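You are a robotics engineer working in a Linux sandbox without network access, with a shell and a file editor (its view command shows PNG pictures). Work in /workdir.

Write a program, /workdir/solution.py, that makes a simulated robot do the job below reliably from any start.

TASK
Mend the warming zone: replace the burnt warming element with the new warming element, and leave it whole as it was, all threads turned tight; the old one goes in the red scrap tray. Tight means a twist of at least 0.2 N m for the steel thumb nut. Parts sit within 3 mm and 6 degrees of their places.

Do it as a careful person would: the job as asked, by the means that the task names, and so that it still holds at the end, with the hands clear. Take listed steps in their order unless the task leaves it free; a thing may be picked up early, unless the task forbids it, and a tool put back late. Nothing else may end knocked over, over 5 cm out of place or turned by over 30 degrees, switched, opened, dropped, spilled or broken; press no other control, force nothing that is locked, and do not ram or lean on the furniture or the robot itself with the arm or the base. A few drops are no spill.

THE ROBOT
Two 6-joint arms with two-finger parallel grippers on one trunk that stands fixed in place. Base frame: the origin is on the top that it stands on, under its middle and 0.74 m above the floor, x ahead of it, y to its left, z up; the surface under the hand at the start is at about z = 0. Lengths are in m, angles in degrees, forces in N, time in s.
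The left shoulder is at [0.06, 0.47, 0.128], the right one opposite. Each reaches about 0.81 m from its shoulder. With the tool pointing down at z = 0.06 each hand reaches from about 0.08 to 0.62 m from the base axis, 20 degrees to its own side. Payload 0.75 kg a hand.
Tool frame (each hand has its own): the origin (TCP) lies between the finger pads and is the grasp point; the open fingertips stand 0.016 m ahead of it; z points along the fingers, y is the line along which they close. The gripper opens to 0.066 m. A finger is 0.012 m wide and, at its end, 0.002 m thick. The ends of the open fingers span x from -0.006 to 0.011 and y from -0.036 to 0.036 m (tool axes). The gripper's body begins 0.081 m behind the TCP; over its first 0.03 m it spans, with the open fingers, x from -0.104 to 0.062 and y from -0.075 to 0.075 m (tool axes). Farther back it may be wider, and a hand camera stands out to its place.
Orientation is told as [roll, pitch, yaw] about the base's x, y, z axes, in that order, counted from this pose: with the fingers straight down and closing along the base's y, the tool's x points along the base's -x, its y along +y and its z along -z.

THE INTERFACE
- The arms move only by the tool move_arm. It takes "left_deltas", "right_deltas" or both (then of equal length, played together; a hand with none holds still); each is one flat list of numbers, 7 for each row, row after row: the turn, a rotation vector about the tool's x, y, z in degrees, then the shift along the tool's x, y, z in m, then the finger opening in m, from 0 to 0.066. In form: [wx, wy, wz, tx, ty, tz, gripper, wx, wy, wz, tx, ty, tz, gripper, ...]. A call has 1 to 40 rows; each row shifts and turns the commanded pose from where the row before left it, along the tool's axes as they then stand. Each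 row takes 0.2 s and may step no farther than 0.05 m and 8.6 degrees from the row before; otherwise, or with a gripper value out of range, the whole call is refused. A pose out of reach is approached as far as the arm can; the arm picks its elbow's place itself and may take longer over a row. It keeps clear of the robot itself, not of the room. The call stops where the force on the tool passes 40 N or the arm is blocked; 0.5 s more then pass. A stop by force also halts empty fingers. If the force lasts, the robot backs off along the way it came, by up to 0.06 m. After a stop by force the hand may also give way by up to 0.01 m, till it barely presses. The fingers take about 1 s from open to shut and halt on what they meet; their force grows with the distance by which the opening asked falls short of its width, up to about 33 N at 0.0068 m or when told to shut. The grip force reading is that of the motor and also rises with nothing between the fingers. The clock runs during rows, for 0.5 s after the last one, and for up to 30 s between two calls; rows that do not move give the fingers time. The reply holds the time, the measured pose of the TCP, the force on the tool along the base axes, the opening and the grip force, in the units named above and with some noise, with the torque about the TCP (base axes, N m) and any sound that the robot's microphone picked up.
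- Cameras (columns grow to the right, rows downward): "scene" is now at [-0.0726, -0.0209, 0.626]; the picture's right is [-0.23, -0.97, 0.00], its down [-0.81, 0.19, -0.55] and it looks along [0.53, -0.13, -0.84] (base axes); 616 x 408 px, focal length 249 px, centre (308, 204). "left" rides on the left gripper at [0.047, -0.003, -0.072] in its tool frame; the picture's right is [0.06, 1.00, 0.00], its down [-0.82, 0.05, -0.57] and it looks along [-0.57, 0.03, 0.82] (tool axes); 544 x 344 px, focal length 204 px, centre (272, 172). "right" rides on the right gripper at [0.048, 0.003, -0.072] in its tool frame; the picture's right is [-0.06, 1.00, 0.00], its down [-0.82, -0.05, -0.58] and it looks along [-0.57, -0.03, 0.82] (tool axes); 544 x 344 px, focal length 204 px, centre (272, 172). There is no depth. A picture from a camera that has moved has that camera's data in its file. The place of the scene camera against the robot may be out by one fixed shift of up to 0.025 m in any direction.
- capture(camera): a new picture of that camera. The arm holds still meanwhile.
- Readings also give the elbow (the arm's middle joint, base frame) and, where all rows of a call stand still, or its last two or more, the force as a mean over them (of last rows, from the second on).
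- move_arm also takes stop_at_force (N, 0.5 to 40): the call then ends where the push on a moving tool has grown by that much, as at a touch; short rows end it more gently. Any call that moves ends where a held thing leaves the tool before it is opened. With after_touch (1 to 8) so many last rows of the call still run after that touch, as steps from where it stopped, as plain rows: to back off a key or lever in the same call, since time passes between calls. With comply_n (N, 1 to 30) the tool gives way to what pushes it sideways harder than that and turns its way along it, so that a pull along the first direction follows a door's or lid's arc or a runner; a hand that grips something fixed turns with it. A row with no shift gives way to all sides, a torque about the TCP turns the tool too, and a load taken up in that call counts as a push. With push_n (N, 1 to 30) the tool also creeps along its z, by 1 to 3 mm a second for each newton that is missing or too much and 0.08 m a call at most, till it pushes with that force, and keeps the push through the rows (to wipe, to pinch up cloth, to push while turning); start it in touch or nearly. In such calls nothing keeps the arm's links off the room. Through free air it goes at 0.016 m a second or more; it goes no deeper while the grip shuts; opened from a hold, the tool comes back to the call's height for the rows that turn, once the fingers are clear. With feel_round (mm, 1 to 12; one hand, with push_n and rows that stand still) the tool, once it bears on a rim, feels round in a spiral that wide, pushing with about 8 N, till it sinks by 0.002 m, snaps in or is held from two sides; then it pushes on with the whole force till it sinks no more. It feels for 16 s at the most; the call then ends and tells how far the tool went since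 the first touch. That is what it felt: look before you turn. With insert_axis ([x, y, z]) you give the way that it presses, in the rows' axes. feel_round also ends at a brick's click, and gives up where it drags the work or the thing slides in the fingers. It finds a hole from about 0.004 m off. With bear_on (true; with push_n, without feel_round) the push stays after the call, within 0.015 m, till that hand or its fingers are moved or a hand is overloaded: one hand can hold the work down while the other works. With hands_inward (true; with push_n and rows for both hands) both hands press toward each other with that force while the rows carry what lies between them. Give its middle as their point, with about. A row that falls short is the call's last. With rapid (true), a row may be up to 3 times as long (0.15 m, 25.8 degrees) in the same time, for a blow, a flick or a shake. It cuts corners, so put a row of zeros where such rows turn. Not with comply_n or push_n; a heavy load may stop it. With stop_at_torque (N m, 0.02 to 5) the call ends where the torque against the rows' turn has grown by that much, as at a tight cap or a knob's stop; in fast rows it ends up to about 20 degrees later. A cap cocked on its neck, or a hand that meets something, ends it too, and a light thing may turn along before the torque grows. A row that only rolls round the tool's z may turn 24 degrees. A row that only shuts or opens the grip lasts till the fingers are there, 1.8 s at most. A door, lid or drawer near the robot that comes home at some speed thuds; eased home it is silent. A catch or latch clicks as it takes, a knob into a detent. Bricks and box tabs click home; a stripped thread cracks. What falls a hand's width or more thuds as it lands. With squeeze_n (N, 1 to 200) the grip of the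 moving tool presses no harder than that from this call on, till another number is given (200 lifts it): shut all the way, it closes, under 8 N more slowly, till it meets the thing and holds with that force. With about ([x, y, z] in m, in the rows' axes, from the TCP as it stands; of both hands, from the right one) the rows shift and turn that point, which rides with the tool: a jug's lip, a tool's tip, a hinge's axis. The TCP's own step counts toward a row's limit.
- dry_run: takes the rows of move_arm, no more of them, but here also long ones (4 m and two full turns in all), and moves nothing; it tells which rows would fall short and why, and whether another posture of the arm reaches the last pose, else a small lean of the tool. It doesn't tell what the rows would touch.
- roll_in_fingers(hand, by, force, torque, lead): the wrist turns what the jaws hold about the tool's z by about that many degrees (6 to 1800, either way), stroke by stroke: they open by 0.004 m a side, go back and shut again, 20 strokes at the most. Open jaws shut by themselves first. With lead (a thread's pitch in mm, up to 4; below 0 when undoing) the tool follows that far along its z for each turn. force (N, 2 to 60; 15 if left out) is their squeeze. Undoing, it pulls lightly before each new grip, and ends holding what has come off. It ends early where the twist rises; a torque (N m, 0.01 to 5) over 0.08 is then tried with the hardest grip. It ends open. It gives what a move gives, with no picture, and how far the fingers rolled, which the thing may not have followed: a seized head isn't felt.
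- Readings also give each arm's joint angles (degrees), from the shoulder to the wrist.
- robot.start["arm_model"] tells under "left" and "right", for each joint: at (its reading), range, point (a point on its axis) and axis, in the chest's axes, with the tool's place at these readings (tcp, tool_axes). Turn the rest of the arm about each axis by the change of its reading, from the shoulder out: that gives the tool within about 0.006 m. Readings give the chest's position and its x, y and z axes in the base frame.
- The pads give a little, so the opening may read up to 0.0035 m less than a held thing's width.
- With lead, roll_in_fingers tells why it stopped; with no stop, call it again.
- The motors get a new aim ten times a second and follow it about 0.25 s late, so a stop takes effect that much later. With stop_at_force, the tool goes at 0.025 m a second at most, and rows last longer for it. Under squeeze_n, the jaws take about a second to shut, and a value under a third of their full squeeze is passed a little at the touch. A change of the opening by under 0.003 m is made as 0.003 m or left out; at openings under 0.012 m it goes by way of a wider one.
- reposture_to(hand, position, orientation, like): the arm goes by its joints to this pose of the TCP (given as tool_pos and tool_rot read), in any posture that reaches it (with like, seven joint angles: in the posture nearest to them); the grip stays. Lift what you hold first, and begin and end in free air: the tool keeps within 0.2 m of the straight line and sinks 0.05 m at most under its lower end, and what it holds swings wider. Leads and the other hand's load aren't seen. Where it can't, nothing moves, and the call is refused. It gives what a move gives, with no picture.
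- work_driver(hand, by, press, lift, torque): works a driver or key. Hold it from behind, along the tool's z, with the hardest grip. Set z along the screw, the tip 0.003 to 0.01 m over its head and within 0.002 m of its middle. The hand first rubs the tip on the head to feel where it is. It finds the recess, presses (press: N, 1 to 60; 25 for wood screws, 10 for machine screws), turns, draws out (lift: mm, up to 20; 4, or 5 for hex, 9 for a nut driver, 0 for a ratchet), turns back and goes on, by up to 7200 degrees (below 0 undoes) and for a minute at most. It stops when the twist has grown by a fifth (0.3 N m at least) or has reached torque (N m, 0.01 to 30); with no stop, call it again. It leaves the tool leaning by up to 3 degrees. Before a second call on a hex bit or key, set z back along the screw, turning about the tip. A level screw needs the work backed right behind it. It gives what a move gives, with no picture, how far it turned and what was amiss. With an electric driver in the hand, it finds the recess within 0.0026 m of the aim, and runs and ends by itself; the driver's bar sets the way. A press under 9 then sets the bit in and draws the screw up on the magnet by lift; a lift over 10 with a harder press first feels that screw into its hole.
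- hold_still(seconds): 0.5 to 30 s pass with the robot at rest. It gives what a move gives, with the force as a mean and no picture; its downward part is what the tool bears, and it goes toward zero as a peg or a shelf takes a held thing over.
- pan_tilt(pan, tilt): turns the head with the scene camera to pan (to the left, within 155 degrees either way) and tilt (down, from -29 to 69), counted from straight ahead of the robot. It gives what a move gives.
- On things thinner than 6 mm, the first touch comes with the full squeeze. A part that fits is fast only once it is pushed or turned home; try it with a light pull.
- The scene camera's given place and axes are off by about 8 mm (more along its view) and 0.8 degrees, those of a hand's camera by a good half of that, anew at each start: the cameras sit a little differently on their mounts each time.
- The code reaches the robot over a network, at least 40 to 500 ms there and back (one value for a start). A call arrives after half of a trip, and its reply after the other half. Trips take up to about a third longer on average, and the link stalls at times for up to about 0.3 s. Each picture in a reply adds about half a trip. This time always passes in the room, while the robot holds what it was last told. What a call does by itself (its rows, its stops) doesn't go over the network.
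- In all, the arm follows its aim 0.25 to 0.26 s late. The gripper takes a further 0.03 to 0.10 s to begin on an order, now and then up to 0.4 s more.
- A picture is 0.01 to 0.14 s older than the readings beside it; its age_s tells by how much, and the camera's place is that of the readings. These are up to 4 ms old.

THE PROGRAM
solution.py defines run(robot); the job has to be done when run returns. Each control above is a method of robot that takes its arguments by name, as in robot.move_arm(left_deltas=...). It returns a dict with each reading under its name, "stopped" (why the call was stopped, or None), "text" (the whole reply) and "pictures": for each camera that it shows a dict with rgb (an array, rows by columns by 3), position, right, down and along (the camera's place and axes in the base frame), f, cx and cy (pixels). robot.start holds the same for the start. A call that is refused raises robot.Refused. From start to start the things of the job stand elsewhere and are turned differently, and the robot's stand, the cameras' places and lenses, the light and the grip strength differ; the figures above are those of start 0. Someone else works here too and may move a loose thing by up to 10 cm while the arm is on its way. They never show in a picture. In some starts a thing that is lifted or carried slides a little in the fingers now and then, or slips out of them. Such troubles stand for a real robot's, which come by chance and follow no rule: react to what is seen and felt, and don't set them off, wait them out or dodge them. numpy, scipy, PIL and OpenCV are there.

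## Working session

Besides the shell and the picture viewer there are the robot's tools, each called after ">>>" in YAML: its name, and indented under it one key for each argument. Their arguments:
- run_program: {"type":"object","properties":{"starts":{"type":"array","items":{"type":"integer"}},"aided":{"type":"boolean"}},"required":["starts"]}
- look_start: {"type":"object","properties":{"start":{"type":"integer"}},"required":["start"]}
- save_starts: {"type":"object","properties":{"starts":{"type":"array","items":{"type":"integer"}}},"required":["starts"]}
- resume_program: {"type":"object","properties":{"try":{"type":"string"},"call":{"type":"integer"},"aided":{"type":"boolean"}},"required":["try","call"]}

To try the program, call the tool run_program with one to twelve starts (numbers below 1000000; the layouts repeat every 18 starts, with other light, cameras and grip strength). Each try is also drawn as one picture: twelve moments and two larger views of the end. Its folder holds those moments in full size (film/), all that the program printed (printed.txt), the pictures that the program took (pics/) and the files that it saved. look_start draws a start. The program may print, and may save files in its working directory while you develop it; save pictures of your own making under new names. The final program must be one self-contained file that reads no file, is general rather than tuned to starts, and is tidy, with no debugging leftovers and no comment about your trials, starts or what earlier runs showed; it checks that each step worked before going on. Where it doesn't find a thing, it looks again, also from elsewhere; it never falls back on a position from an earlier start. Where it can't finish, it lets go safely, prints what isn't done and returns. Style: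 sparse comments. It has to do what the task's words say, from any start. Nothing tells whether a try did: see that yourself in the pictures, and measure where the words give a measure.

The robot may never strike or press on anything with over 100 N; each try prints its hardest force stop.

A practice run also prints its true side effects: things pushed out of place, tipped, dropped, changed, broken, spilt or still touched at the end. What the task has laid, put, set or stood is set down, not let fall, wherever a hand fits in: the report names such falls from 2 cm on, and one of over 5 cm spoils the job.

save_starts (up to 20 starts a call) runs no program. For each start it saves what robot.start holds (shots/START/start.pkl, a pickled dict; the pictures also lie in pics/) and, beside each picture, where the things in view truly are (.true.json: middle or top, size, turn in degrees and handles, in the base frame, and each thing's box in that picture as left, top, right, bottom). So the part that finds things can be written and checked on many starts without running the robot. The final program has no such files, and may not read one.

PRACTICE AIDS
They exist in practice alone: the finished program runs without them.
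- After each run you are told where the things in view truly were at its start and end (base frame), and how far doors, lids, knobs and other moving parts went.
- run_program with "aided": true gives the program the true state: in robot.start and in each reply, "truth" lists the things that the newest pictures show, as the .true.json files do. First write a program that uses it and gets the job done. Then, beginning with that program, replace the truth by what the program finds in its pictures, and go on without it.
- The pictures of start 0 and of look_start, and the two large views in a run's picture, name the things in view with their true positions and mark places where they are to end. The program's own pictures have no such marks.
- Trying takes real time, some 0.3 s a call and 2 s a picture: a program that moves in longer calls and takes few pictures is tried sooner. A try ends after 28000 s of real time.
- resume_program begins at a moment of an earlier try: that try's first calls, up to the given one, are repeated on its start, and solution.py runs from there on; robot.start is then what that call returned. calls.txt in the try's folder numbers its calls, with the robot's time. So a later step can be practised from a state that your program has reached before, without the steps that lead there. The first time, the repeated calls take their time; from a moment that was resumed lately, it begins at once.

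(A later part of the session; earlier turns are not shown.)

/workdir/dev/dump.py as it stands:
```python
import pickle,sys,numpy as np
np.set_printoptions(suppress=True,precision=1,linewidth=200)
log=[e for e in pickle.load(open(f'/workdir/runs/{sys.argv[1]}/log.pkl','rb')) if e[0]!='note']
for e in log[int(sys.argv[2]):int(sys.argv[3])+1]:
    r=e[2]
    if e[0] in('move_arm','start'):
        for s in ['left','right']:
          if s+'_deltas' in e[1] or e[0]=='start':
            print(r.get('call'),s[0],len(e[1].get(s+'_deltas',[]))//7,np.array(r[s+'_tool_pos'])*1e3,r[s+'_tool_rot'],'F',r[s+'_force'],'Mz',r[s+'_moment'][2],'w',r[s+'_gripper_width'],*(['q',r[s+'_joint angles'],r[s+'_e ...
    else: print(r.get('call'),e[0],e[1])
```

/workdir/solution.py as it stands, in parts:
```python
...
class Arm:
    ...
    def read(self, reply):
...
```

>>> run_program:
  starts: [33,34,35,36,37,38]
  aided: true

```text
start 33: the program ran to its end; ended at 541 s after 377 calls; force stops 0; side effects: none; picture: runs/031_start33/film.png
truly, at the start (base frame, m): new warming element middle [0.353, 0.307, 0.015], turned -99.0 degrees; hold-down clamp middle [0.283, 0.096, 0.049], turned -90.0 degrees; hold-down clamp middle [0.283, -0.066, 0.049], turned 90.0 degrees; heat limiter middle [0.299, 0.015, 0.041], turned -90.0 degrees; steel thumb nut middle [0.283, 0.11, 0.062], turned -90.0 degrees; steel thumb nut middle [0.283, -0.08, 0.062], turned -90.0 degrees; burnt warming element middle [0.275, 0.015, 0.029], turned -90.0 degrees; red scrap tray top [0.219, -0.268, 0.004], turned -108.0 degrees; warming zone leaflet middle [0.532, -0.078, 0.133], turned -87.0 degrees; red scrap tray middle [0.219, -0.268, 0.015], turned -108.0 degrees
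truly, at the end (base frame, m): new warming element middle [0.353, 0.307, 0.015], turned -99.0 degrees; hold-down clamp middle [0.297, 0.109, 0.053], turned 0.0 degrees; hold-down clamp middle [0.297, -0.081, 0.053], turned -1.0 degrees; heat limiter middle [0.205, 0.278, 0.006], turned -151.0 degrees; steel thumb nut middle [0.283, 0.11, 0.067], turned -127.0 degrees; steel thumb nut middle [0.283, -0.08, 0.067], turned 126.0 degrees; burnt warming element middle [0.221, -0.275, 0.019], turned -63.0 degrees; red scrap tray top [0.219, -0.268, 0.004], turned -108.0 degrees; red scrap tray middle [0.219, -0.268, 0.015], turned -108.0 degrees; white burner switch middle [0.332, -0.56, 0.026], turned -84.0 degrees; white burner switch middle [0.237, -0.561, 0.026], turned -97.0 degrees; red pilot light middle [0.413, -0.613, 0.018], turned 90.0 degrees; warming zone leaflet middle [0.532, -0.078, 0.133], turned -87.0 degrees; brown burner switch middle [0.332, -0.645, 0.026], turned -93.0 degrees; lamp holder middle [0.413, -0.635, 0.01], turned -90.0 degrees; orange pilot light middle [0.413, -0.657, 0.018], turned 90.0 degrees
Trouble: the left hand was stopped: stopped in row 4 (left hand): the held thing left the tool; the commanded 
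Trouble: the burnt element has left the fingers.
The warming zone is mended.

start 34: the program ran to its end; ended at 483 s after 330 calls; force stops 0; side effects: none; picture: runs/031_start34/film.png
truly, at the start (base frame, m): new warming element middle [0.198, 0.275, 0.015], turned 109.0 degrees; hold-down clamp middle [0.333, 0.146, 0.049], turned -90.0 degrees; hold-down clamp middle [0.333, -0.016, 0.049], turned 90.0 degrees; heat limiter middle [0.349, 0.065, 0.041], turned -90.0 degrees; steel thumb nut middle [0.333, 0.16, 0.062], turned -90.0 degrees; steel thumb nut middle [0.333, -0.03, 0.062], turned -90.0 degrees; burnt warming element middle [0.325, 0.065, 0.029], turned -90.0 degrees; red scrap tray top [0.272, -0.233, 0.004], turned -91.0 degrees; red scrap tray middle [0.272, -0.233, 0.015], turned -91.0 degrees; warming zone leaflet middle [0.602, 0.1, 0.133], turned -74.0 degrees
truly, at the end (base frame, m): new warming element middle [0.198, 0.275, 0.015], turned 109.0 degrees; hold-down clamp middle [0.347, 0.16, 0.053], turned 1.0 degrees; hold-down clamp middle [0.347, -0.029, 0.053], turned 0.0 degrees; heat limiter middle [0.346, 0.321, 0.006], turned -151.0 degrees; steel thumb nut middle [0.333, 0.16, 0.067], turned 124.0 degrees; steel thumb nut middle [0.333, -0.03, 0.067], turned 124.0 degrees; burnt warming element middle [0.275, -0.231, 0.019], turned -136.0 degrees; red scrap tray top [0.272, -0.233, 0.004], turned -91.0 degrees; red scrap tray middle [0.272, -0.233, 0.015], turned -91.0 degrees; white burner switch middle [0.382, -0.51, 0.026], turned -84.0 degrees; white burner switch middle [0.287, -0.511, 0.026], turned -97.0 degrees; red pilot light middle [0.463, -0.563, 0.018], turned 90.0 degrees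; brown burner switch middle [0.382, -0.595, 0.026], turned -93.0 degrees; brown burner switch middle [0.287, -0.595, 0.026], turned -86.0 degrees; lamp holder middle [0.463, -0.585, 0.01], turned -90.0 degrees; orange pilot light middle [0.463, -0.607, 0.018], turned 90.0 degrees
Trouble: the limiter has left the fingers.
Trouble: the burnt element has left the fingers.
The warming zone is mended.

start 35: the program ran to its end; ended at 592 s after 352 calls; force stops 0; side effects: none; picture: runs/031_start35/film.png
truly, at the start (base frame, m): new warming element middle [0.23, 0.306, 0.015], turned -171.0 degrees; hold-down clamp middle [0.333, 0.146, 0.049], turned -90.0 degrees; hold-down clamp middle [0.333, -0.016, 0.049], turned 90.0 degrees; heat limiter middle [0.349, 0.065, 0.041], turned -90.0 degrees; steel thumb nut middle [0.333, 0.16, 0.062], turned -90.0 degrees; steel thumb nut middle [0.333, -0.03, 0.062], turned -90.0 degrees; burnt warming element middle [0.325, 0.065, 0.029], turned -90.0 degrees; red scrap tray top [0.353, -0.267, 0.004], turned -88.0 degrees; red scrap tray middle [0.353, -0.267, 0.015], turned -88.0 degrees; warming zone leaflet middle [0.581, 0.101, 0.133], turned -92.0 degrees
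truly, at the end (base frame, m): new warming element middle [0.23, 0.306, 0.015], turned -171.0 degrees; hold-down clamp middle [0.346, 0.159, 0.053], turned 1.0 degrees; hold-down clamp middle [0.346, -0.03, 0.053], turned 0.0 degrees; heat limiter middle [0.352, 0.317, 0.006], turned -149.0 degrees; steel thumb nut middle [0.333, 0.16, 0.067], turned 124.0 degrees; steel thumb nut middle [0.333, -0.03, 0.067], turned 126.0 degrees; burnt warming element middle [0.354, -0.262, 0.019], turned -133.0 degrees; red scrap tray top [0.353, -0.267, 0.004], turned -88.0 degrees; red scrap tray middle [0.353, -0.267, 0.015], turned -88.0 degrees; white burner switch middle [0.382, -0.51, 0.026], turned -84.0 degrees; white burner switch middle [0.287, -0.511, 0.026], turned -97.0 degrees; red pilot light middle [0.463, -0.563, 0.018], turned 90.0 degrees; brown burner switch middle [0.382, -0.595, 0.026], turned -93.0 degrees; brown burner switch middle [0.287, -0.595, 0.026], turned -86.0 degrees; lamp holder middle [0.463, -0.585, 0.01], turned -90.0 degrees; orange pilot light middle [0.463, -0.607, 0.018], turned 90.0 degrees
Trouble: the limiter has left the fingers.
Trouble: the burnt element has left the fingers.
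The warming zone is mended.

start 36: the program ran to its end; ended at 514 s after 354 calls; force stops 0; side effects: none; picture: runs/031_start36/film.png
truly, at the start (base frame, m): new warming element middle [0.197, 0.26, 0.015], turned -35.0 degrees; hold-down clamp middle [0.283, 0.097, 0.049], turned -90.0 degrees; hold-down clamp middle [0.283, -0.066, 0.049], turned 90.0 degrees; heat limiter middle [0.299, 0.015, 0.041], turned -90.0 degrees; steel thumb nut middle [0.283, 0.11, 0.062], turned -90.0 degrees; steel thumb nut middle [0.283, -0.08, 0.062], turned -90.0 degrees; burnt warming element middle [0.275, 0.015, 0.029], turned -90.0 degrees; red scrap tray top [0.304, -0.334, 0.004], turned -107.0 degrees; warming zone leaflet middle [0.524, 0.049, 0.133], turned -89.0 degrees; red scrap tray middle [0.304, -0.334, 0.015], turned -107.0 degrees
truly, at the end (base frame, m): new warming element middle [0.197, 0.26, 0.015], turned -35.0 degrees; hold-down clamp middle [0.296, 0.11, 0.053], turned 0.0 degrees; hold-down clamp middle [0.297, -0.08, 0.053], turned 0.0 degrees; heat limiter middle [0.341, 0.268, 0.006], turned 180.0 degrees; steel thumb nut middle [0.283, 0.11, 0.067], turned 126.0 degrees; steel thumb nut middle [0.283, -0.08, 0.067], turned 123.0 degrees; burnt warming element middle [0.305, -0.338, 0.019], turned -63.0 degrees; red scrap tray top [0.304, -0.334, 0.004], turned -107.0 degrees; red scrap tray middle [0.304, -0.334, 0.015], turned -107.0 degrees; white burner switch middle [0.333, -0.559, 0.026], turned -84.0 degrees; white burner switch middle [0.238, -0.56, 0.026], turned -97.0 degrees; red pilot light middle [0.413, -0.613, 0.018], turned 90.0 degrees; brown burner switch middle [0.333, -0.645, 0.026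], turned -93.0 degrees; lamp holder middle [0.413, -0.635, 0.01], turned -90.0 degrees; warming zone leaflet middle [0.524, 0.049, 0.133], turned -89.0 degrees; orange pilot light middle [0.413, -0.657, 0.018], turned 90.0 degrees
Trouble: the limiter has left the fingers.
Trouble: the burnt element has left the fingers.
The warming zone is mended.

start 37: the program ran to its end; ended at 567 s after 345 calls; force stops 0; side effects: none; picture: runs/031_start37/film.png
truly, at the start (base frame, m): new warming element middle [0.2, 0.267, 0.015], turned 158.0 degrees; hold-down clamp middle [0.333, 0.146, 0.049], turned -90.0 degrees; hold-down clamp middle [0.333, -0.016, 0.049], turned 90.0 degrees; heat limiter middle [0.349, 0.065, 0.041], turned -90.0 degrees; steel thumb nut middle [0.333, 0.16, 0.062], turned -90.0 degrees; steel thumb nut middle [0.333, -0.03, 0.062], turned -90.0 degrees; burnt warming element middle [0.325, 0.065, 0.029], turned -90.0 degrees; red scrap tray top [0.313, -0.217, 0.004], turned -111.0 degrees; red scrap tray middle [0.313, -0.217, 0.015], turned -111.0 degrees; warming zone leaflet middle [0.659, 0.1, 0.133], turned -83.0 degrees
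truly, at the end (base frame, m): new warming element middle [0.2, 0.267, 0.015], turned 158.0 degrees; hold-down clamp middle [0.346, 0.161, 0.053], turned 1.0 degrees; hold-down clamp middle [0.346, -0.031, 0.053], turned 1.0 degrees; heat limiter middle [0.35, 0.318, 0.016], turned 28.0 degrees; steel thumb nut middle [0.333, 0.16, 0.067], turned 132.0 degrees; steel thumb nut middle [0.333, -0.03, 0.067], turned 122.0 degrees; burnt warming element middle [0.31, -0.214, 0.019], turned -67.0 degrees; red scrap tray top [0.313, -0.217, 0.004], turned -111.0 degrees; red scrap tray middle [0.313, -0.217, 0.015], turned -111.0 degrees; white burner switch middle [0.382, -0.51, 0.026], turned -84.0 degrees; white burner switch middle [0.287, -0.511, 0.026], turned -97.0 degrees; red pilot light middle [0.463, -0.563, 0.018], turned 90.0 degrees; brown burner switch middle [0.382, -0.595, 0.026], turned -93.0 degrees; brown burner switch middle [0.287, -0.595, 0.026], turned -86.0 degrees; lamp holder middle [0.463, -0.585, 0.01], turned -90.0 degrees; orange pilot light middle [0.463, -0.607, 0.018], turned 90.0 degrees
Trouble: the limiter has left the fingers.
Trouble: the burnt element has left the fingers.
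The warming zone is mended.

start 38: the program ran to its end; ended at 539 s after 366 calls; force stops 0; side effects: none; picture: runs/031_start38/film.png
truly, at the start (base frame, m): new warming element middle [0.205, 0.259, 0.015], turned -3.0 degrees; hold-down clamp middle [0.333, 0.046, 0.049], turned -90.0 degrees; hold-down clamp middle [0.333, -0.116, 0.049], turned 90.0 degrees; heat limiter middle [0.349, -0.035, 0.041], turned -90.0 degrees; steel thumb nut middle [0.333, 0.06, 0.062], turned -90.0 degrees; steel thumb nut middle [0.333, -0.13, 0.062], turned -90.0 degrees; burnt warming element middle [0.325, -0.035, 0.029], turned -90.0 degrees; red scrap tray top [0.276, -0.308, 0.004], turned -105.0 degrees; red scrap tray middle [0.276, -0.308, 0.015], turned -105.0 degrees; warming zone leaflet middle [0.553, 0.062, 0.133], turned -91.0 degrees
truly, at the end (base frame, m): new warming element middle [0.205, 0.259, 0.015], turned -3.0 degrees; hold-down clamp middle [0.346, 0.06, 0.053], turned 0.0 degrees; hold-down clamp middle [0.346, -0.13, 0.053], turned 0.0 degrees; heat limiter middle [0.111, -0.08, 0.006], turned -61.0 degrees; steel thumb nut middle [0.333, 0.06, 0.067], turned 129.0 degrees; steel thumb nut middle [0.333, -0.13, 0.067], turned 128.0 degrees; burnt warming element middle [0.278, -0.314, 0.019], turned -61.0 degrees; red scrap tray top [0.276, -0.308, 0.004], turned -105.0 degrees; red scrap tray middle [0.276, -0.308, 0.015], turned -105.0 degrees; white burner switch middle [0.382, -0.61, 0.026], turned -84.0 degrees; white burner switch middle [0.287, -0.611, 0.026], turned -97.0 degrees; warming zone leaflet middle [0.553, 0.062, 0.133], turned -91.0 degrees; brown burner switch middle [0.382, -0.695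, 0.026], turned -93.0 degrees; brown burner switch middle [0.287, -0.695, 0.026], turned -86.0 degrees; lamp holder middle [0.463, -0.685, 0.01], turned -90.0 degrees
Trouble: the fingers don't get round the limiter.
Trouble: the limiter has left the fingers.
Trouble: the burnt element has left the fingers.
The warming zone is mended.
```

```bash
cd /workdir && cat src/[1-6]*.py > solution.py && wc -l solution.py && awk 'length>120' src/*.py; python -c "import ast;ast.parse(open('solution.py').read())"; cat runs/031_start38/trace.txt | head -150
```

```text
1799 solution.py
0 STEP survey [] t 0.0
   15 walls ['0.104', '0.288'] board [331.52 -31.47]
15 STEP unclamp ['left'] t None
   78 clamp -1.4 z 0.3 err [0.1 0.8 0.5] yaw -1 tilt 1/0
   86 feel 4.9 -> 5.9 [-1.1  1.2 -9. ]
   94 clamp 89.7 z 4.0 err [-0.1  0.4 -0.1] yaw -0 tilt 0/0
94 STEP unclamp ['right'] t 
   155 clamp 0.1 z 0.4 err [-0.1 -0.7  0.7] yaw -0 tilt 1/0
   163 feel 4.8 -> 5.5 [ 0.2 -1.6 -9.4]
   171 clamp 90.0 z 3.7 err [ 0.4  0.2 -0.4] yaw 0 tilt 0/0
171 STEP take_stock [] t 
   174 seek 1 new element 0.88+0.78 w0.86 err [-1.3  0.3  1.2] yaw -0 tilt 1/0
   175 seek 1 scrap tray 0.55+0.56 w0.56 err [ 1.5 -2.5 -1.1] yaw 0 tilt 0/0
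175 STEP unplug_limiter [] t None
   179 seek 2 limiter 0.97+0.77 w0.96 err [-0.3 -0.1  0. ] yaw 0 tilt 0/0
   179 grasp right lean 0/0 0.0367 room 0.008
   183 track limiter 0.98+0.62 w0.98 err [-0.1 -0.   0.1] yaw -0 tilt 0/0
   187 track limiter 0.95+0.53 w0.95 err [-0.  -0.2 -1.1] yaw -0 tilt 1/0
   191 track limiter 0.92+0.41 w0.91 err [ 0.  -0.2 -0.8] yaw -0 tilt 1/0
Trouble: the fingers don't get round the limiter.
   203 seek 2 limiter 0.95+0.76 w0.94 err [-0.2 -0.5  0.1] yaw 0 tilt 1/0
   203 grasp right lean 20/20 0.0367 room 0.010
   207 track limiter 0.89+0.57 w0.87 err [-0.1 -0.1  0. ] yaw -0 tilt 0/0
   209 track limiter 0.86+0.45 w0.84 err [ 0.2 -0.1  0.1] yaw 0 tilt 0/0
   213 track limiter 0.76+0.37 w0.60 err [ 0.3  0.  -0.2] yaw 0 tilt 0/0
   220 hold [-0. -0. -0.  0.  0.  0.] err [ 0.8 -0.  -1.1] yaw -0 tilt 0/0
   220 offset limiter [ 0.9 -0.1  0.4  0.1]
   221 left heard: pop
   225 feel 10.5 -> 9.3 [ 4.6  7.1 -0.1]
   226 hold [ 0.2 -0.  -0.1 -0.  -0.   0.1] err [ 0.5 -0.  -0. ] yaw -0 tilt 0/0
   226 offset limiter [1.2 9.3 0.2 0.1]
   226 route n 13 z 0.066 to [ 0.17 -0.08  0.01] 30
   226 route n 13 z 0.066 to [ 0.17 -0.08  0.01] 30
   228 hold [-0.  -0.   0.1  0.3 -0.1 -0. ] err [ 0.8  0.2 -0.7] yaw -0 tilt 1/1
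   228 DROP limiter 1 of 13 roll 0
Trouble: the limiter has left the fingers.
   238 seek 2 limiter 0.96+0.85 w0.96 err [-0.1  0.4 -0.2] yaw -0 tilt 5/4
   238 grasp right lean 10/14 0.0367 room 0.013
   242 track limiter 0.93+0.48 w0.92 err [0.2 0.3 0.2] yaw -0 tilt 4/4
   245 track limiter 0.87+0.45 w0.85 err [ 0.2  0.3 -0.3] yaw -0 tilt 4/4
   249 track limiter 0.82+0.26 w0.79 err [ 0.3  0.4 -0.5] yaw -0 tilt 4/4
   256 hold [0. 0. 0. 0. 0. 0.] err [ 0.8 -0.3 -1.5] yaw -0 tilt 5/4
   256 offset limiter [5.  8.9 5.  2.7]
   256 route n 13 z 0.066 to [ 0.17 -0.04  0.01] 30
   256 route n 13 z 0.066 to [ 0.17 -0.04  0.01] 30
   260 hold [-0.1 -0.   0.3  0.  -0.2  0.1] err [ 0.8  0.1 -2.2] yaw -0 tilt 5/4
   263 hold [ 1.4  0.1  3.3  0.8 -2.3  0.5] err [ 0.4 -0.2 -0.5] yaw 0 tilt 11/11
   266 hold [ 1.6  0.2  3.4  1.1 -3.3  0.4] err [ 0.8  0.2 -1.8] yaw -0 tilt 9/8
   270 feel -22.0 -> -7.7 [-1.6  0.1 10.1]
   278 seek 2 limiter 0.91+0.91 w0.91 err [ 1.3  0.3 -0.3] yaw 0 tilt 8/8
278 STEP scrap_burnt [] t 
   280 seek 1 new element 0.88+0.78 w0.87 err [-1.8 -0.2  2.3] yaw -1 tilt 2/0
   281 seek 1 scrap tray 0.55+0.55 w0.56 err [ 1.7 -2.6 -1.2] yaw 0 tilt 1/0
   285 seek 2 burnt element 0.76+0.69 w0.72 err [-0.2  0.1  0.6] yaw 0 tilt 1/0
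   285 offset burnt element [281.   14.5   0.7  15. ]
   285 grasp right lean 0/1 0.0086 room 0.009
   289 track burnt element 0.81+0.67 w0.68 err [-0.4  0.2  1.3] yaw 0 tilt 1/0
   293 track burnt element 0.79+0.61 w0.67 err [-0.4  0.5  1.1] yaw 0 tilt 1/0
   299 track burnt element 0.75+0.51 w0.66 err [-0.5  0.2  0.2] yaw 0 tilt 1/0
   304 hold [ 0. -0.  0.  0.  0.  0.] err [-0.5  0.1  0.5] yaw 0 tilt 1/0
   304 route n 18 z 0.046 to [ 0.28 -0.31  0.  ] 30
   306 hold [ 0.1  0.   0.1 -0.1 -0.2 -0.1] err [-0.1 -0.1 -0. ] yaw -0 tilt 2/1
   306 DROP burnt element 1 of 18 roll 0
Trouble: the burnt element has left the fingers.
   315 seek 1 new element 0.88+0.77 w0.87 err [-2.  -0.4  2.8] yaw -1 tilt 2/0
   316 seek 1 scrap tray 0.57+0.56 w0.58 err [ 1.7 -2.7 -1.5] yaw 0 tilt 1/0
   320 seek 2 burnt element 0.76+0.68 w0.76 err [ 0.2 -0.3  0.6] yaw 1 tilt 1/0
   320 offset burnt element [280.8  14.5   0.7  15.3]
   320 grasp right lean 0/1 0.0086 room 0.009
   324 track burnt element 0.80+0.66 w0.76 err [-0.  -0.1  1.2] yaw 1 tilt 1/0
   326 track burnt element 0.79+0.60 w0.67 err [-0.1 -0.1  1. ] yaw 1 tilt 1/0
   330 track burnt element 0.76+0.51 w0.70 err [-0.1 -0.4  0.4] yaw 0 tilt 1/0
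   336 hold [ 0. -0.  0.  0.  0.  0.] err [-0.5 -0.3  0.3] yaw 0 tilt 1/0
   336 route n 18 z 0.046 to [ 0.28 -0.31  0.  ] 30
   340 hold [ 0.1 -0.   0.4 -0.3 -0.3 -0.1] err [-0.7  0.  -0.3] yaw 1 tilt 1/0
   343 hold [ 0.  -0.1  4.8 -1.  -0.2 -0.6] err [-1.1  0.3  1. ] yaw 0 tilt 1/1
   346 hold [ 0.2 -0.   3.8 -1.4 -0.6 -0.7] err [-1.1  0.3  0.9] yaw 0 tilt 1/1
   350 hold [ 0.3  0.   3.7 -1.4 -0.8 -0.7] err [-1.   0.3  1.6] yaw 1 tilt 0/1
   354 feel -22.0 -> -6.5 [-0.6 -2.3 15.1]
   360 seek 1 new element 0.88+0.78 w0.87 err [-2.1 -0.5  3.1] yaw -1 tilt 2/0
   361 seek 1 scrap tray 0.55+0.46 w0.56 err [ 1.9 -2.7 -1.7] yaw 0 tilt 1/0
   365 seek 2 burnt element 0.79+0.67 w0.65 err [-0.3  0.4  0.9] yaw 0 tilt 1/0
   365 offset burnt element [ 6.9  4.8  0.9 44.2]
365 STEP fit_new [] t 
365 STEP plug_limiter [] t 
365 STEP clamp ['left'] t 
365 STEP tighten ['left'] t 
365 STEP clamp ['right'] t 
365 STEP tighten ['right'] t 
365 STEP inspect [] t 
The warming zone is mended.
```

```bash
cd /workdir && cat src/60_steps.py
```

```text
# ---------------------------------------------------------------- the repair

class Repair(Bench):
    """The steps of the job. Each returns True once it has seen or felt that it is done, and is repeated till then.

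    The nuts are only backed off, so that the clamps lift over their cheeks and swing aside on their studs.
    """

    SLACKEN, SWING, STROKE = 5.6, 90.0, 315.0
    TIGHT, FIRM, WRIST_FRICTION = 0.2, 0.37, 0.045

    def __init__(self, robot):
        super().__init__(robot)
        self.backed = {arm: 0.0 for arm in self.arms}
        self.plugged = True
        self.troubles = Trouble, robot.Refused
        self.fitter = self.scrapper = None

    def survey(self):
        for arm in self.arms:
            arm.calibrate(self.robot.start["pictures"][arm.side])
        self.find_board()
        self.anchor(self.left)
        self.use(None)
        self.find_walls(self.overview())
        self.burnt.pose, self.limiter.pose = self.board @ ELEMENT_SEAT, self.board @ LIMITER_SEAT
        for arm in self.arms:
            self.clamps[arm].pose, self.nuts[arm].pose = (self.stud(arm) @ at(z=z) for z in (CLAMP_Z, NUT_Z))
        return True

    def take_stock(self):
        self.use(None)
        for part, arm in ((self.new, self.left), (self.tray, self.right)):
            if not self.seek_from_head(part):
                self.find(arm, part)
        self.fitter, self.scrapper = self.nearest(self.new.pose), self.nearest(self.tray.pose)
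        return True

    def offset(self, part, seat):
        """Millimetres sideways and upward, and degrees of tilt and of turn, that a part is off its seat."""
        miss = inv(seat) @ part.pose
        return np.linalg.norm(miss[:2, 3]) / MM, miss[2, 3] / MM, tilt_of(miss), abs(yaw_of(miss))

    # ---- nuts and clamps

    def come_to_stud(self, arm):
        self.use(arm)
        if len(arm.drift.seen) < 2:
            self.anchor(arm)
        above = arm.within_reach(self.stud(arm) @ hand([0, 0, 0.115], 0))
        if np.linalg.norm(gap(above, arm.pose)[:2]) > 0.04:
            arm.rise()
        arm.move(above, grip=0.04)
        return self.look(arm)

    def grip_nut(self, arm, ahead):
        """Grip the nut with the wrist placed so that it can turn by that many degrees."""
        self.nuts[arm].pose = self.stud(arm) @ at(z=NUT_Z + np.clip(self.backed[arm], 0, 6))
        low = arm.pose[2, 3] < self.nuts[arm].pose[2, 3] + 0.03
        arm.roll(-ahead / 2 - np.degrees(arm.q[5]) * np.sign(arm.chain.axes[5, 2]))
        goal = hand(apply(self.nuts[arm].pose, [0, 0, 0.02]), heading(arm.pose))
        if not low:
            arm.settle(raised(goal, 0.02), 1.5, 1)
            self.look(arm)
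        if arm.settle(goal, 0.9, 5, speed=0.03) > 3:
            raise Trouble(f"the fingers don't get round the {arm.side} nut")
        arm.jaws(0.0)
        if abs(arm.width - 0.0243) > 0.0025:
            raise Trouble(f"the fingers missed the {arm.side} nut")
        arm.relax()

    def spin(self, arm, height):
        """Run the nut up or down its stud, to so many millimetres above where it was."""
        while abs(height - self.backed[arm]) > 0.04:
            by = np.clip((height - self.backed[arm]) / PITCH * 360, -self.STROKE, self.STROKE)
            self.grip_nut(arm, by)
            went = arm.roll(by)
            arm.jaws(0.036)
            self.backed[arm] += went / 360 * PITCH
            if went / by < 0.5:
                raise Trouble(f"the {arm.side} nut doesn't turn")

    def find_clamp(self, arm, view):
        """The clamp's angle outward from its place, and its height above it."""
        clamp, stud = self.clamps[arm], self.stud(arm)
        guesses = [at(z=CLAMP_Z)] + [at(z=CLAMP_Z + CHEEK, yaw=a * arm.sign) for a in range(-16, 130, 8)]
        fit = max((Fit([view], CLAMP, stud @ guess, spread(0.5, [0.7, 0.7, 5]), self.things(clamp), (4, 3, 2))
                   for guess in guesses), key=lambda fit: fit.support / (fit.seen + 15))
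        if fit.share < 0.35:
            raise Trouble(f"the {clamp.name} isn't to be seen")
        clamp.pose = fit.pose
        return yaw_of(inv(stud) @ clamp.pose) * arm.sign, clamp.pose[2, 3] / MM - CLAMP_Z

    def swing(self, arm, angle):
        """Take the clamp by its free end and turn it about the stud, just above the cheeks."""
        clamp, stud = self.clamps[arm], self.stud(arm)
        grasp = hand([0.029, 0, 0.0185], 0)

        def held(a, lift):
            return stud @ at(z=CLAMP_Z + lift, yaw=a * arm.sign) @ grasp

        arm.rise(0.105)
        arm.move(held(yaw_of(inv(stud) @ clamp.pose) * arm.sign, 42), grip=0.044)
        now, lift = self.find_clamp(arm, self.look(arm))
        if abs(now - angle) < (20 if angle else 4.5) and (angle or lift < 2):
            return True
        arm.settle(held(now, lift + 18), 1.5, 1, speed=0.06)
        arm.settle(held(now, lift), 0.8, 3, upright=0.8, speed=0.03)
        arm.jaws(0.0)
        if abs(arm.width - 0.021) > 0.002:
            raise Trouble(f"the fingers missed the {clamp.name}")
        grasp = inv(stud @ at(z=CLAMP_Z + lift, yaw=now * arm.sign)) @ arm.pose
        for _ in range(4):
            if lift < CHEEK + 0.5:
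                lift += arm.feel(CHEEK + 1.2 - lift)
        first = now + np.clip(angle - now, -10, 10)
        arm.move(held(first, CHEEK + 1.2), spin=15)
        if abs(arm.moment[2]) < 0.3:
            arm.move(*(held(a, CHEEK + 0.8) for a in np.linspace(first, angle, 13)[1:]))
        now = yaw_of(inv(stud) @ arm.pose @ inv(grasp)) * arm.sign
        if not angle and now < 12:
            arm.settle(held(0, CHEEK), 0.7, 2)
            arm.feel(-CHEEK - 4)
        clamp.pose = stud @ at(z=CLAMP_Z + CHEEK * (now > 12), yaw=now * arm.sign)
        self.release(arm)
        return False

    def unclamp(self, arm):
        self.come_to_stud(arm)
        for more in (0, 0.3, 0.7):
            self.spin(arm, max(self.SLACKEN + more, self.backed[arm]))
            if any(self.swing(arm, self.SWING) for _ in range(3)):
                return True
        raise Trouble(f"the {arm.side} clamp doesn't swing aside")

    def clamp(self, arm):
        self.come_to_stud(arm)
        return any(self.swing(arm, 0) for _ in range(2))

    def wind(self, arm):
        """Turn the nut in small steps till it is firm or the fingers slip; returns the twist that it took."""
        self.grip_nut(arm, -self.STROKE)
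        twists, turned, stiff = [0.0, 0.0], 0.0, 0.0
        while turned < self.STROKE - 12 and stiff < 66 and min(twists[-2:]) < self.FIRM:
            step = 12 if max(twists) < 0.1 else 3 if twists[-1] < self.FIRM else 1
            arm.roll(-step)
            turned, stiff = turned + step, stiff + step * (step < 12)
            twists.append(arm.moment[2] - self.WRIST_FRICTION)
        arm.relax()
        arm.jaws(0.036)
        return sorted(twists)[-2]

    def tighten(self, arm):
        self.come_to_stud(arm)
        self.spin(arm, min(self.backed[arm], 0.2))
        twists = []
        while len(twists) < 3 and max(twists, default=0) < 0.9 * self.FIRM:
            twists.append(self.wind(arm))
        arm.rise(0.105)
        if max(twists) < self.TIGHT + 0.02:
            raise Trouble(f"the {arm.side} nut took only {max(twists):.2f} N m")
        print(f"The {arm.side} nut is tight at {max(twists):.2f} N m.")
        return True

    # ---- the limiter

    def limiter_seated(self):
        aside, above, tilt, turn = self.offset(self.limiter, self.board @ LIMITER_SEAT)
        return aside < 3 and above < 4 and tilt < 8 and turn < 6

    def unplug_limiter(self):
        limiter, seat = self.limiter, self.board @ LIMITER_SEAT
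        arm = self.nearest(seat)
        if not arm.load:
            self.find(arm, limiter)
            footprint = apply(limiter.pose, LIMITER.underside) * [1, 1, 0] + 0.005 * UP
            if clearance(self.obstacles(limiter), footprint).min() > 0:
                return True
            self.take(arm, limiter)
        if self.limiter_seated():
            start = arm.pose[2, 3]
            arm.feel(PIN + 2)
            for _ in range(8):
                if arm.pose[2, 3] - start < 0.004 and arm.force[2] > -32:
                    arm.press(4 * UP)
            self.look(arm)
            if self.offset(limiter, seat)[1] < 2.5:
                self.release(arm)
                raise Trouble("the limiter doesn't come out")
        self.plugged = False
        self.put_aside(arm)
        return False

    def enter_socket(self, arm, seat):
        for _ in range(4):
            self.bring(arm, seat @ at(z=PIN + 3), 0.45, 3, -PIN * MM * UP)
            arm.feel(-self.offset(self.limiter, seat)[1] - 2, step=2)
            self.look(arm)
            if self.offset(self.limiter, seat)[1] > PIN - 2.5:
                arm.send([arm.command] * 4, push_n=10, feel_round=4, insert_axis=(-arm.pose[2, :3]).round(4).tolist())
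                arm.command = arm.reading
                self.look(arm)
            aside, above, _, _ = self.offset(self.limiter, seat)
            if above < PIN - 2.5 and aside < 2.5:
                return
            arm.feel(6)
        self.put_aside(arm)
        raise Trouble("the limiter's pins don't find their socket")

    def plug_limiter(self):
        limiter, seat = self.limiter, self.board @ LIMITER_SEAT
        arm = self.nearest(seat)
        if not arm.load:
            self.find(arm, limiter)
            if self.plugged and self.limiter_seated():
                return True
            self.take(arm, limiter, seat)
        if arm.width < 0.03 or self.grasp_room(arm, limiter, seat, inv(arm.hold)) < 0:
            self.put_aside(arm)
            return False
        if not self.limiter_seated():
            self.carry(arm, lambda: seat)
            self.enter_socket(arm, seat)
        for _ in range(12):
            snapped = "snap" in arm.text
            arm.press(-3.5 * UP)
            if snapped or np.linalg.norm(arm.force) > 32:
                break
        self.look(arm)
        self.plugged = self.offset(limiter, seat)[1] < 2
        self.release(arm)
        return False

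    # ---- the elements

    def in_tray(self):
        aside, above, tilt, _ = self.offset(self.burnt, level(self.tray.pose))
        return aside < 48 and above < 12 and tilt < 7

    def tray_spot(self, arm):
        """A pose in the tray with the terminal toward a corner and room for the fingers."""
        away = frame(-0.007 * unit(inv(arm.hold)[:3, 3] * [1, 1, 0]))
        choices = [level(self.tray.pose, 0.004) @ at(yaw=a) @ away for a in (45, 135, 225, 315)]
        choices = [T for T in choices if arm.reaches(T @ inv(arm.hold))] or choices
        return min(choices, key=lambda T: abs(wrap(yaw_of(T) - yaw_of(self.burnt.pose))))

    def scrap_burnt(self):
        arm = self.scrapper
        if not arm.load:
            self.take_stock()
            self.find(arm, self.burnt)
            if self.in_tray():
                return True
            self.take(arm, self.burnt)
        self.set_down(arm, self.carry(arm, partial(self.tray_spot, arm)))
        return False

    def element_seated(self):
        aside, above, tilt, turn = self.offset(self.new, self.board @ ELEMENT_SEAT)
        return aside < 2.6 and turn < 5 and above + 65 * np.radians(tilt) < 4.5

    def fit_new(self):
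        arm, seat = self.fitter, self.board @ ELEMENT_SEAT
        if not arm.load:
            self.find(arm, self.new)
            if self.element_seated():
                return True
            self.take(arm, self.new, seat)
        self.carry(arm, lambda: seat)
        for x, y in ((0, 0), (0, 0), (1, 0), (-0.5, 0.9), (-0.5, -0.9)):
            self.bring(arm, seat @ at(x, y, 12), 0.5, 3, np.array([-0.03, 0, 0]))
            arm.feel(-18)
            self.look(arm)
            if self.element_seated():
                break
            arm.feel(6)
        else:
            self.put_aside(arm)
            raise Trouble("the new element doesn't go into its seat")
        self.release(arm)
        return False

    # ---- the whole

    def inspect(self):
        self.find(self.fitter, self.new)
        self.find(self.nearest(self.board @ LIMITER_SEAT), self.limiter)
        self.use(None)
        if not self.element_seated() or not self.limiter_seated():
            raise Trouble("the new element or the limiter looks out of place")
        return True

    def steps(self):
        yield "finding the warming zone", self.survey
        for arm in self.arms:
            yield f"freeing the {arm.side} clamp", partial(self.unclamp, arm)
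        yield "finding the new element and the tray", self.take_stock
        yield "taking out the limiter", self.unplug_limiter
        yield "scrapping the burnt element", self.scrap_burnt
        yield "fitting the new element", self.fit_new
        yield "plugging in the limiter", self.plug_limiter
        for arm in self.arms:
            yield f"putting back the {arm.side} clamp", partial(self.clamp, arm)
            yield f"tightening the {arm.side} nut", partial(self.tighten, arm)
        yield "the last inspection", self.inspect

    def attempt(self, step):
        self.setbacks, self.foiled = 0, []
        for _ in range(20):
            try:
                if step():
                    return True
            except self.troubles as trouble:
                print(f"Trouble: {trouble}.")
                self.setbacks += 1
                if self.setbacks > 9:
                    break
                self.recover(unload=self.setbacks % 2 == 0)
        return False

    def recover(self, unload):
        """Get the hands free of the work; a load is kept, or put down to be taken anew."""
        for arm in self.arms:
            if unload and arm.holding:
                with suppress(*self.troubles):
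                    self.put_aside(arm)
            if unload and arm.holding:
                with suppress(*self.troubles):
                    arm.feel(-arm.pose[2, 3] / MM, step=4)
            if (unload or not arm.holding) and (arm.load or arm.pose[2, 3] < 0.115):
                with suppress(*self.troubles):
                    self.release(arm)
                    arm.rise()

    def leave(self):
        self.recover(unload=True)
        for arm in self.arms:
            with suppress(*self.troubles):
                arm.rest()


def run(robot):
    repair = Repair(robot)
    steps = list(repair.steps())
    while steps and repair.attempt(steps[0][1]):
        steps.pop(0)
    repair.leave()
    print("Not done: " + "; ".join(name for name, _ in steps) + "." if steps else "The warming zone is mended.")
```

```bash
cd /workdir && export OMP_NUM_THREADS=1 OPENBLAS_NUM_THREADS=1; python dev/dump.py 031_start38 188 200 2>&1 | cut -c1-400 | head -60; grep -n "don't get round" src/50_job.py
```

```text
188 r 2 [418.6 -29.2  81.9] [0.7, -3.0, -0.1] F [3.8, 4.1, -0.3] Mz -0.01 w 0.0559  
189 r 2 [416.7 -31.6  75.1] [0.1, -2.5, 0.0] F [-1.0, -1.5, -2.4] Mz 0.0 w 0.0559  
190 r 5 [418.5 -30.6  56.2] [-0.7, -3.1, 0.0] F [1.3, 2.3, 2.0] Mz 0.02 w 0.0559  
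191 capture {'camera': 'right'}
192 r 2 [418.  -29.   56.4] [-0.6, -3.0, 0.3] F [-5.1, -7.0, -0.7] Mz 0.01 w 0.0559  
193 r 2 [417.2 -29.8  57.6] [-0.8, -2.8, 0.3] F [-7.5, -9.3, -1.7] Mz -0.01 w 0.0559  
194 r 2 [419.5 -28.7  56.6] [-0.9, -3.1, 0.3] F [1.3, 0.3, 2.3] Mz 0.03 w 0.0559  
195 r 2 [419.2 -29.   56.1] [-1.0, -3.1, 0.3] F [0.5, -0.8, -0.1] Mz 0.0 w 0.0559  
196 r 2 [419.6 -28.8  63.2] [-1.0, -3.1, 0.2] F [-5.6, -8.5, -1.9] Mz 0.03 w 0.0559  
197 r 2 [420.2 -28.5  63.2] [-1.0, -3.3, 0.3] F [3.9, 5.0, 1.7] Mz -0.01 w 0.0559  
198 r 4 [420.3 -28.4  85.8] [-1.0, -3.3, 0.1] F [-1.7, -2.5, -3.2] Mz 0.03 w 0.0559  
199 r 3 [420.6 -28.4 122.3] [-1.2, -3.1, -0.2] F [-8.0, -9.7, -3.2] Mz -0.01 w 0.0559  
200 r 15 [402.7 -82.9 197.5] [-2.2, 0.7, 100.6] F [7.4, 8.5, 3.4] Mz -0.02 w 0.0658  
329:            raise Trouble(f"the fingers don't get round the {part.name}")
```

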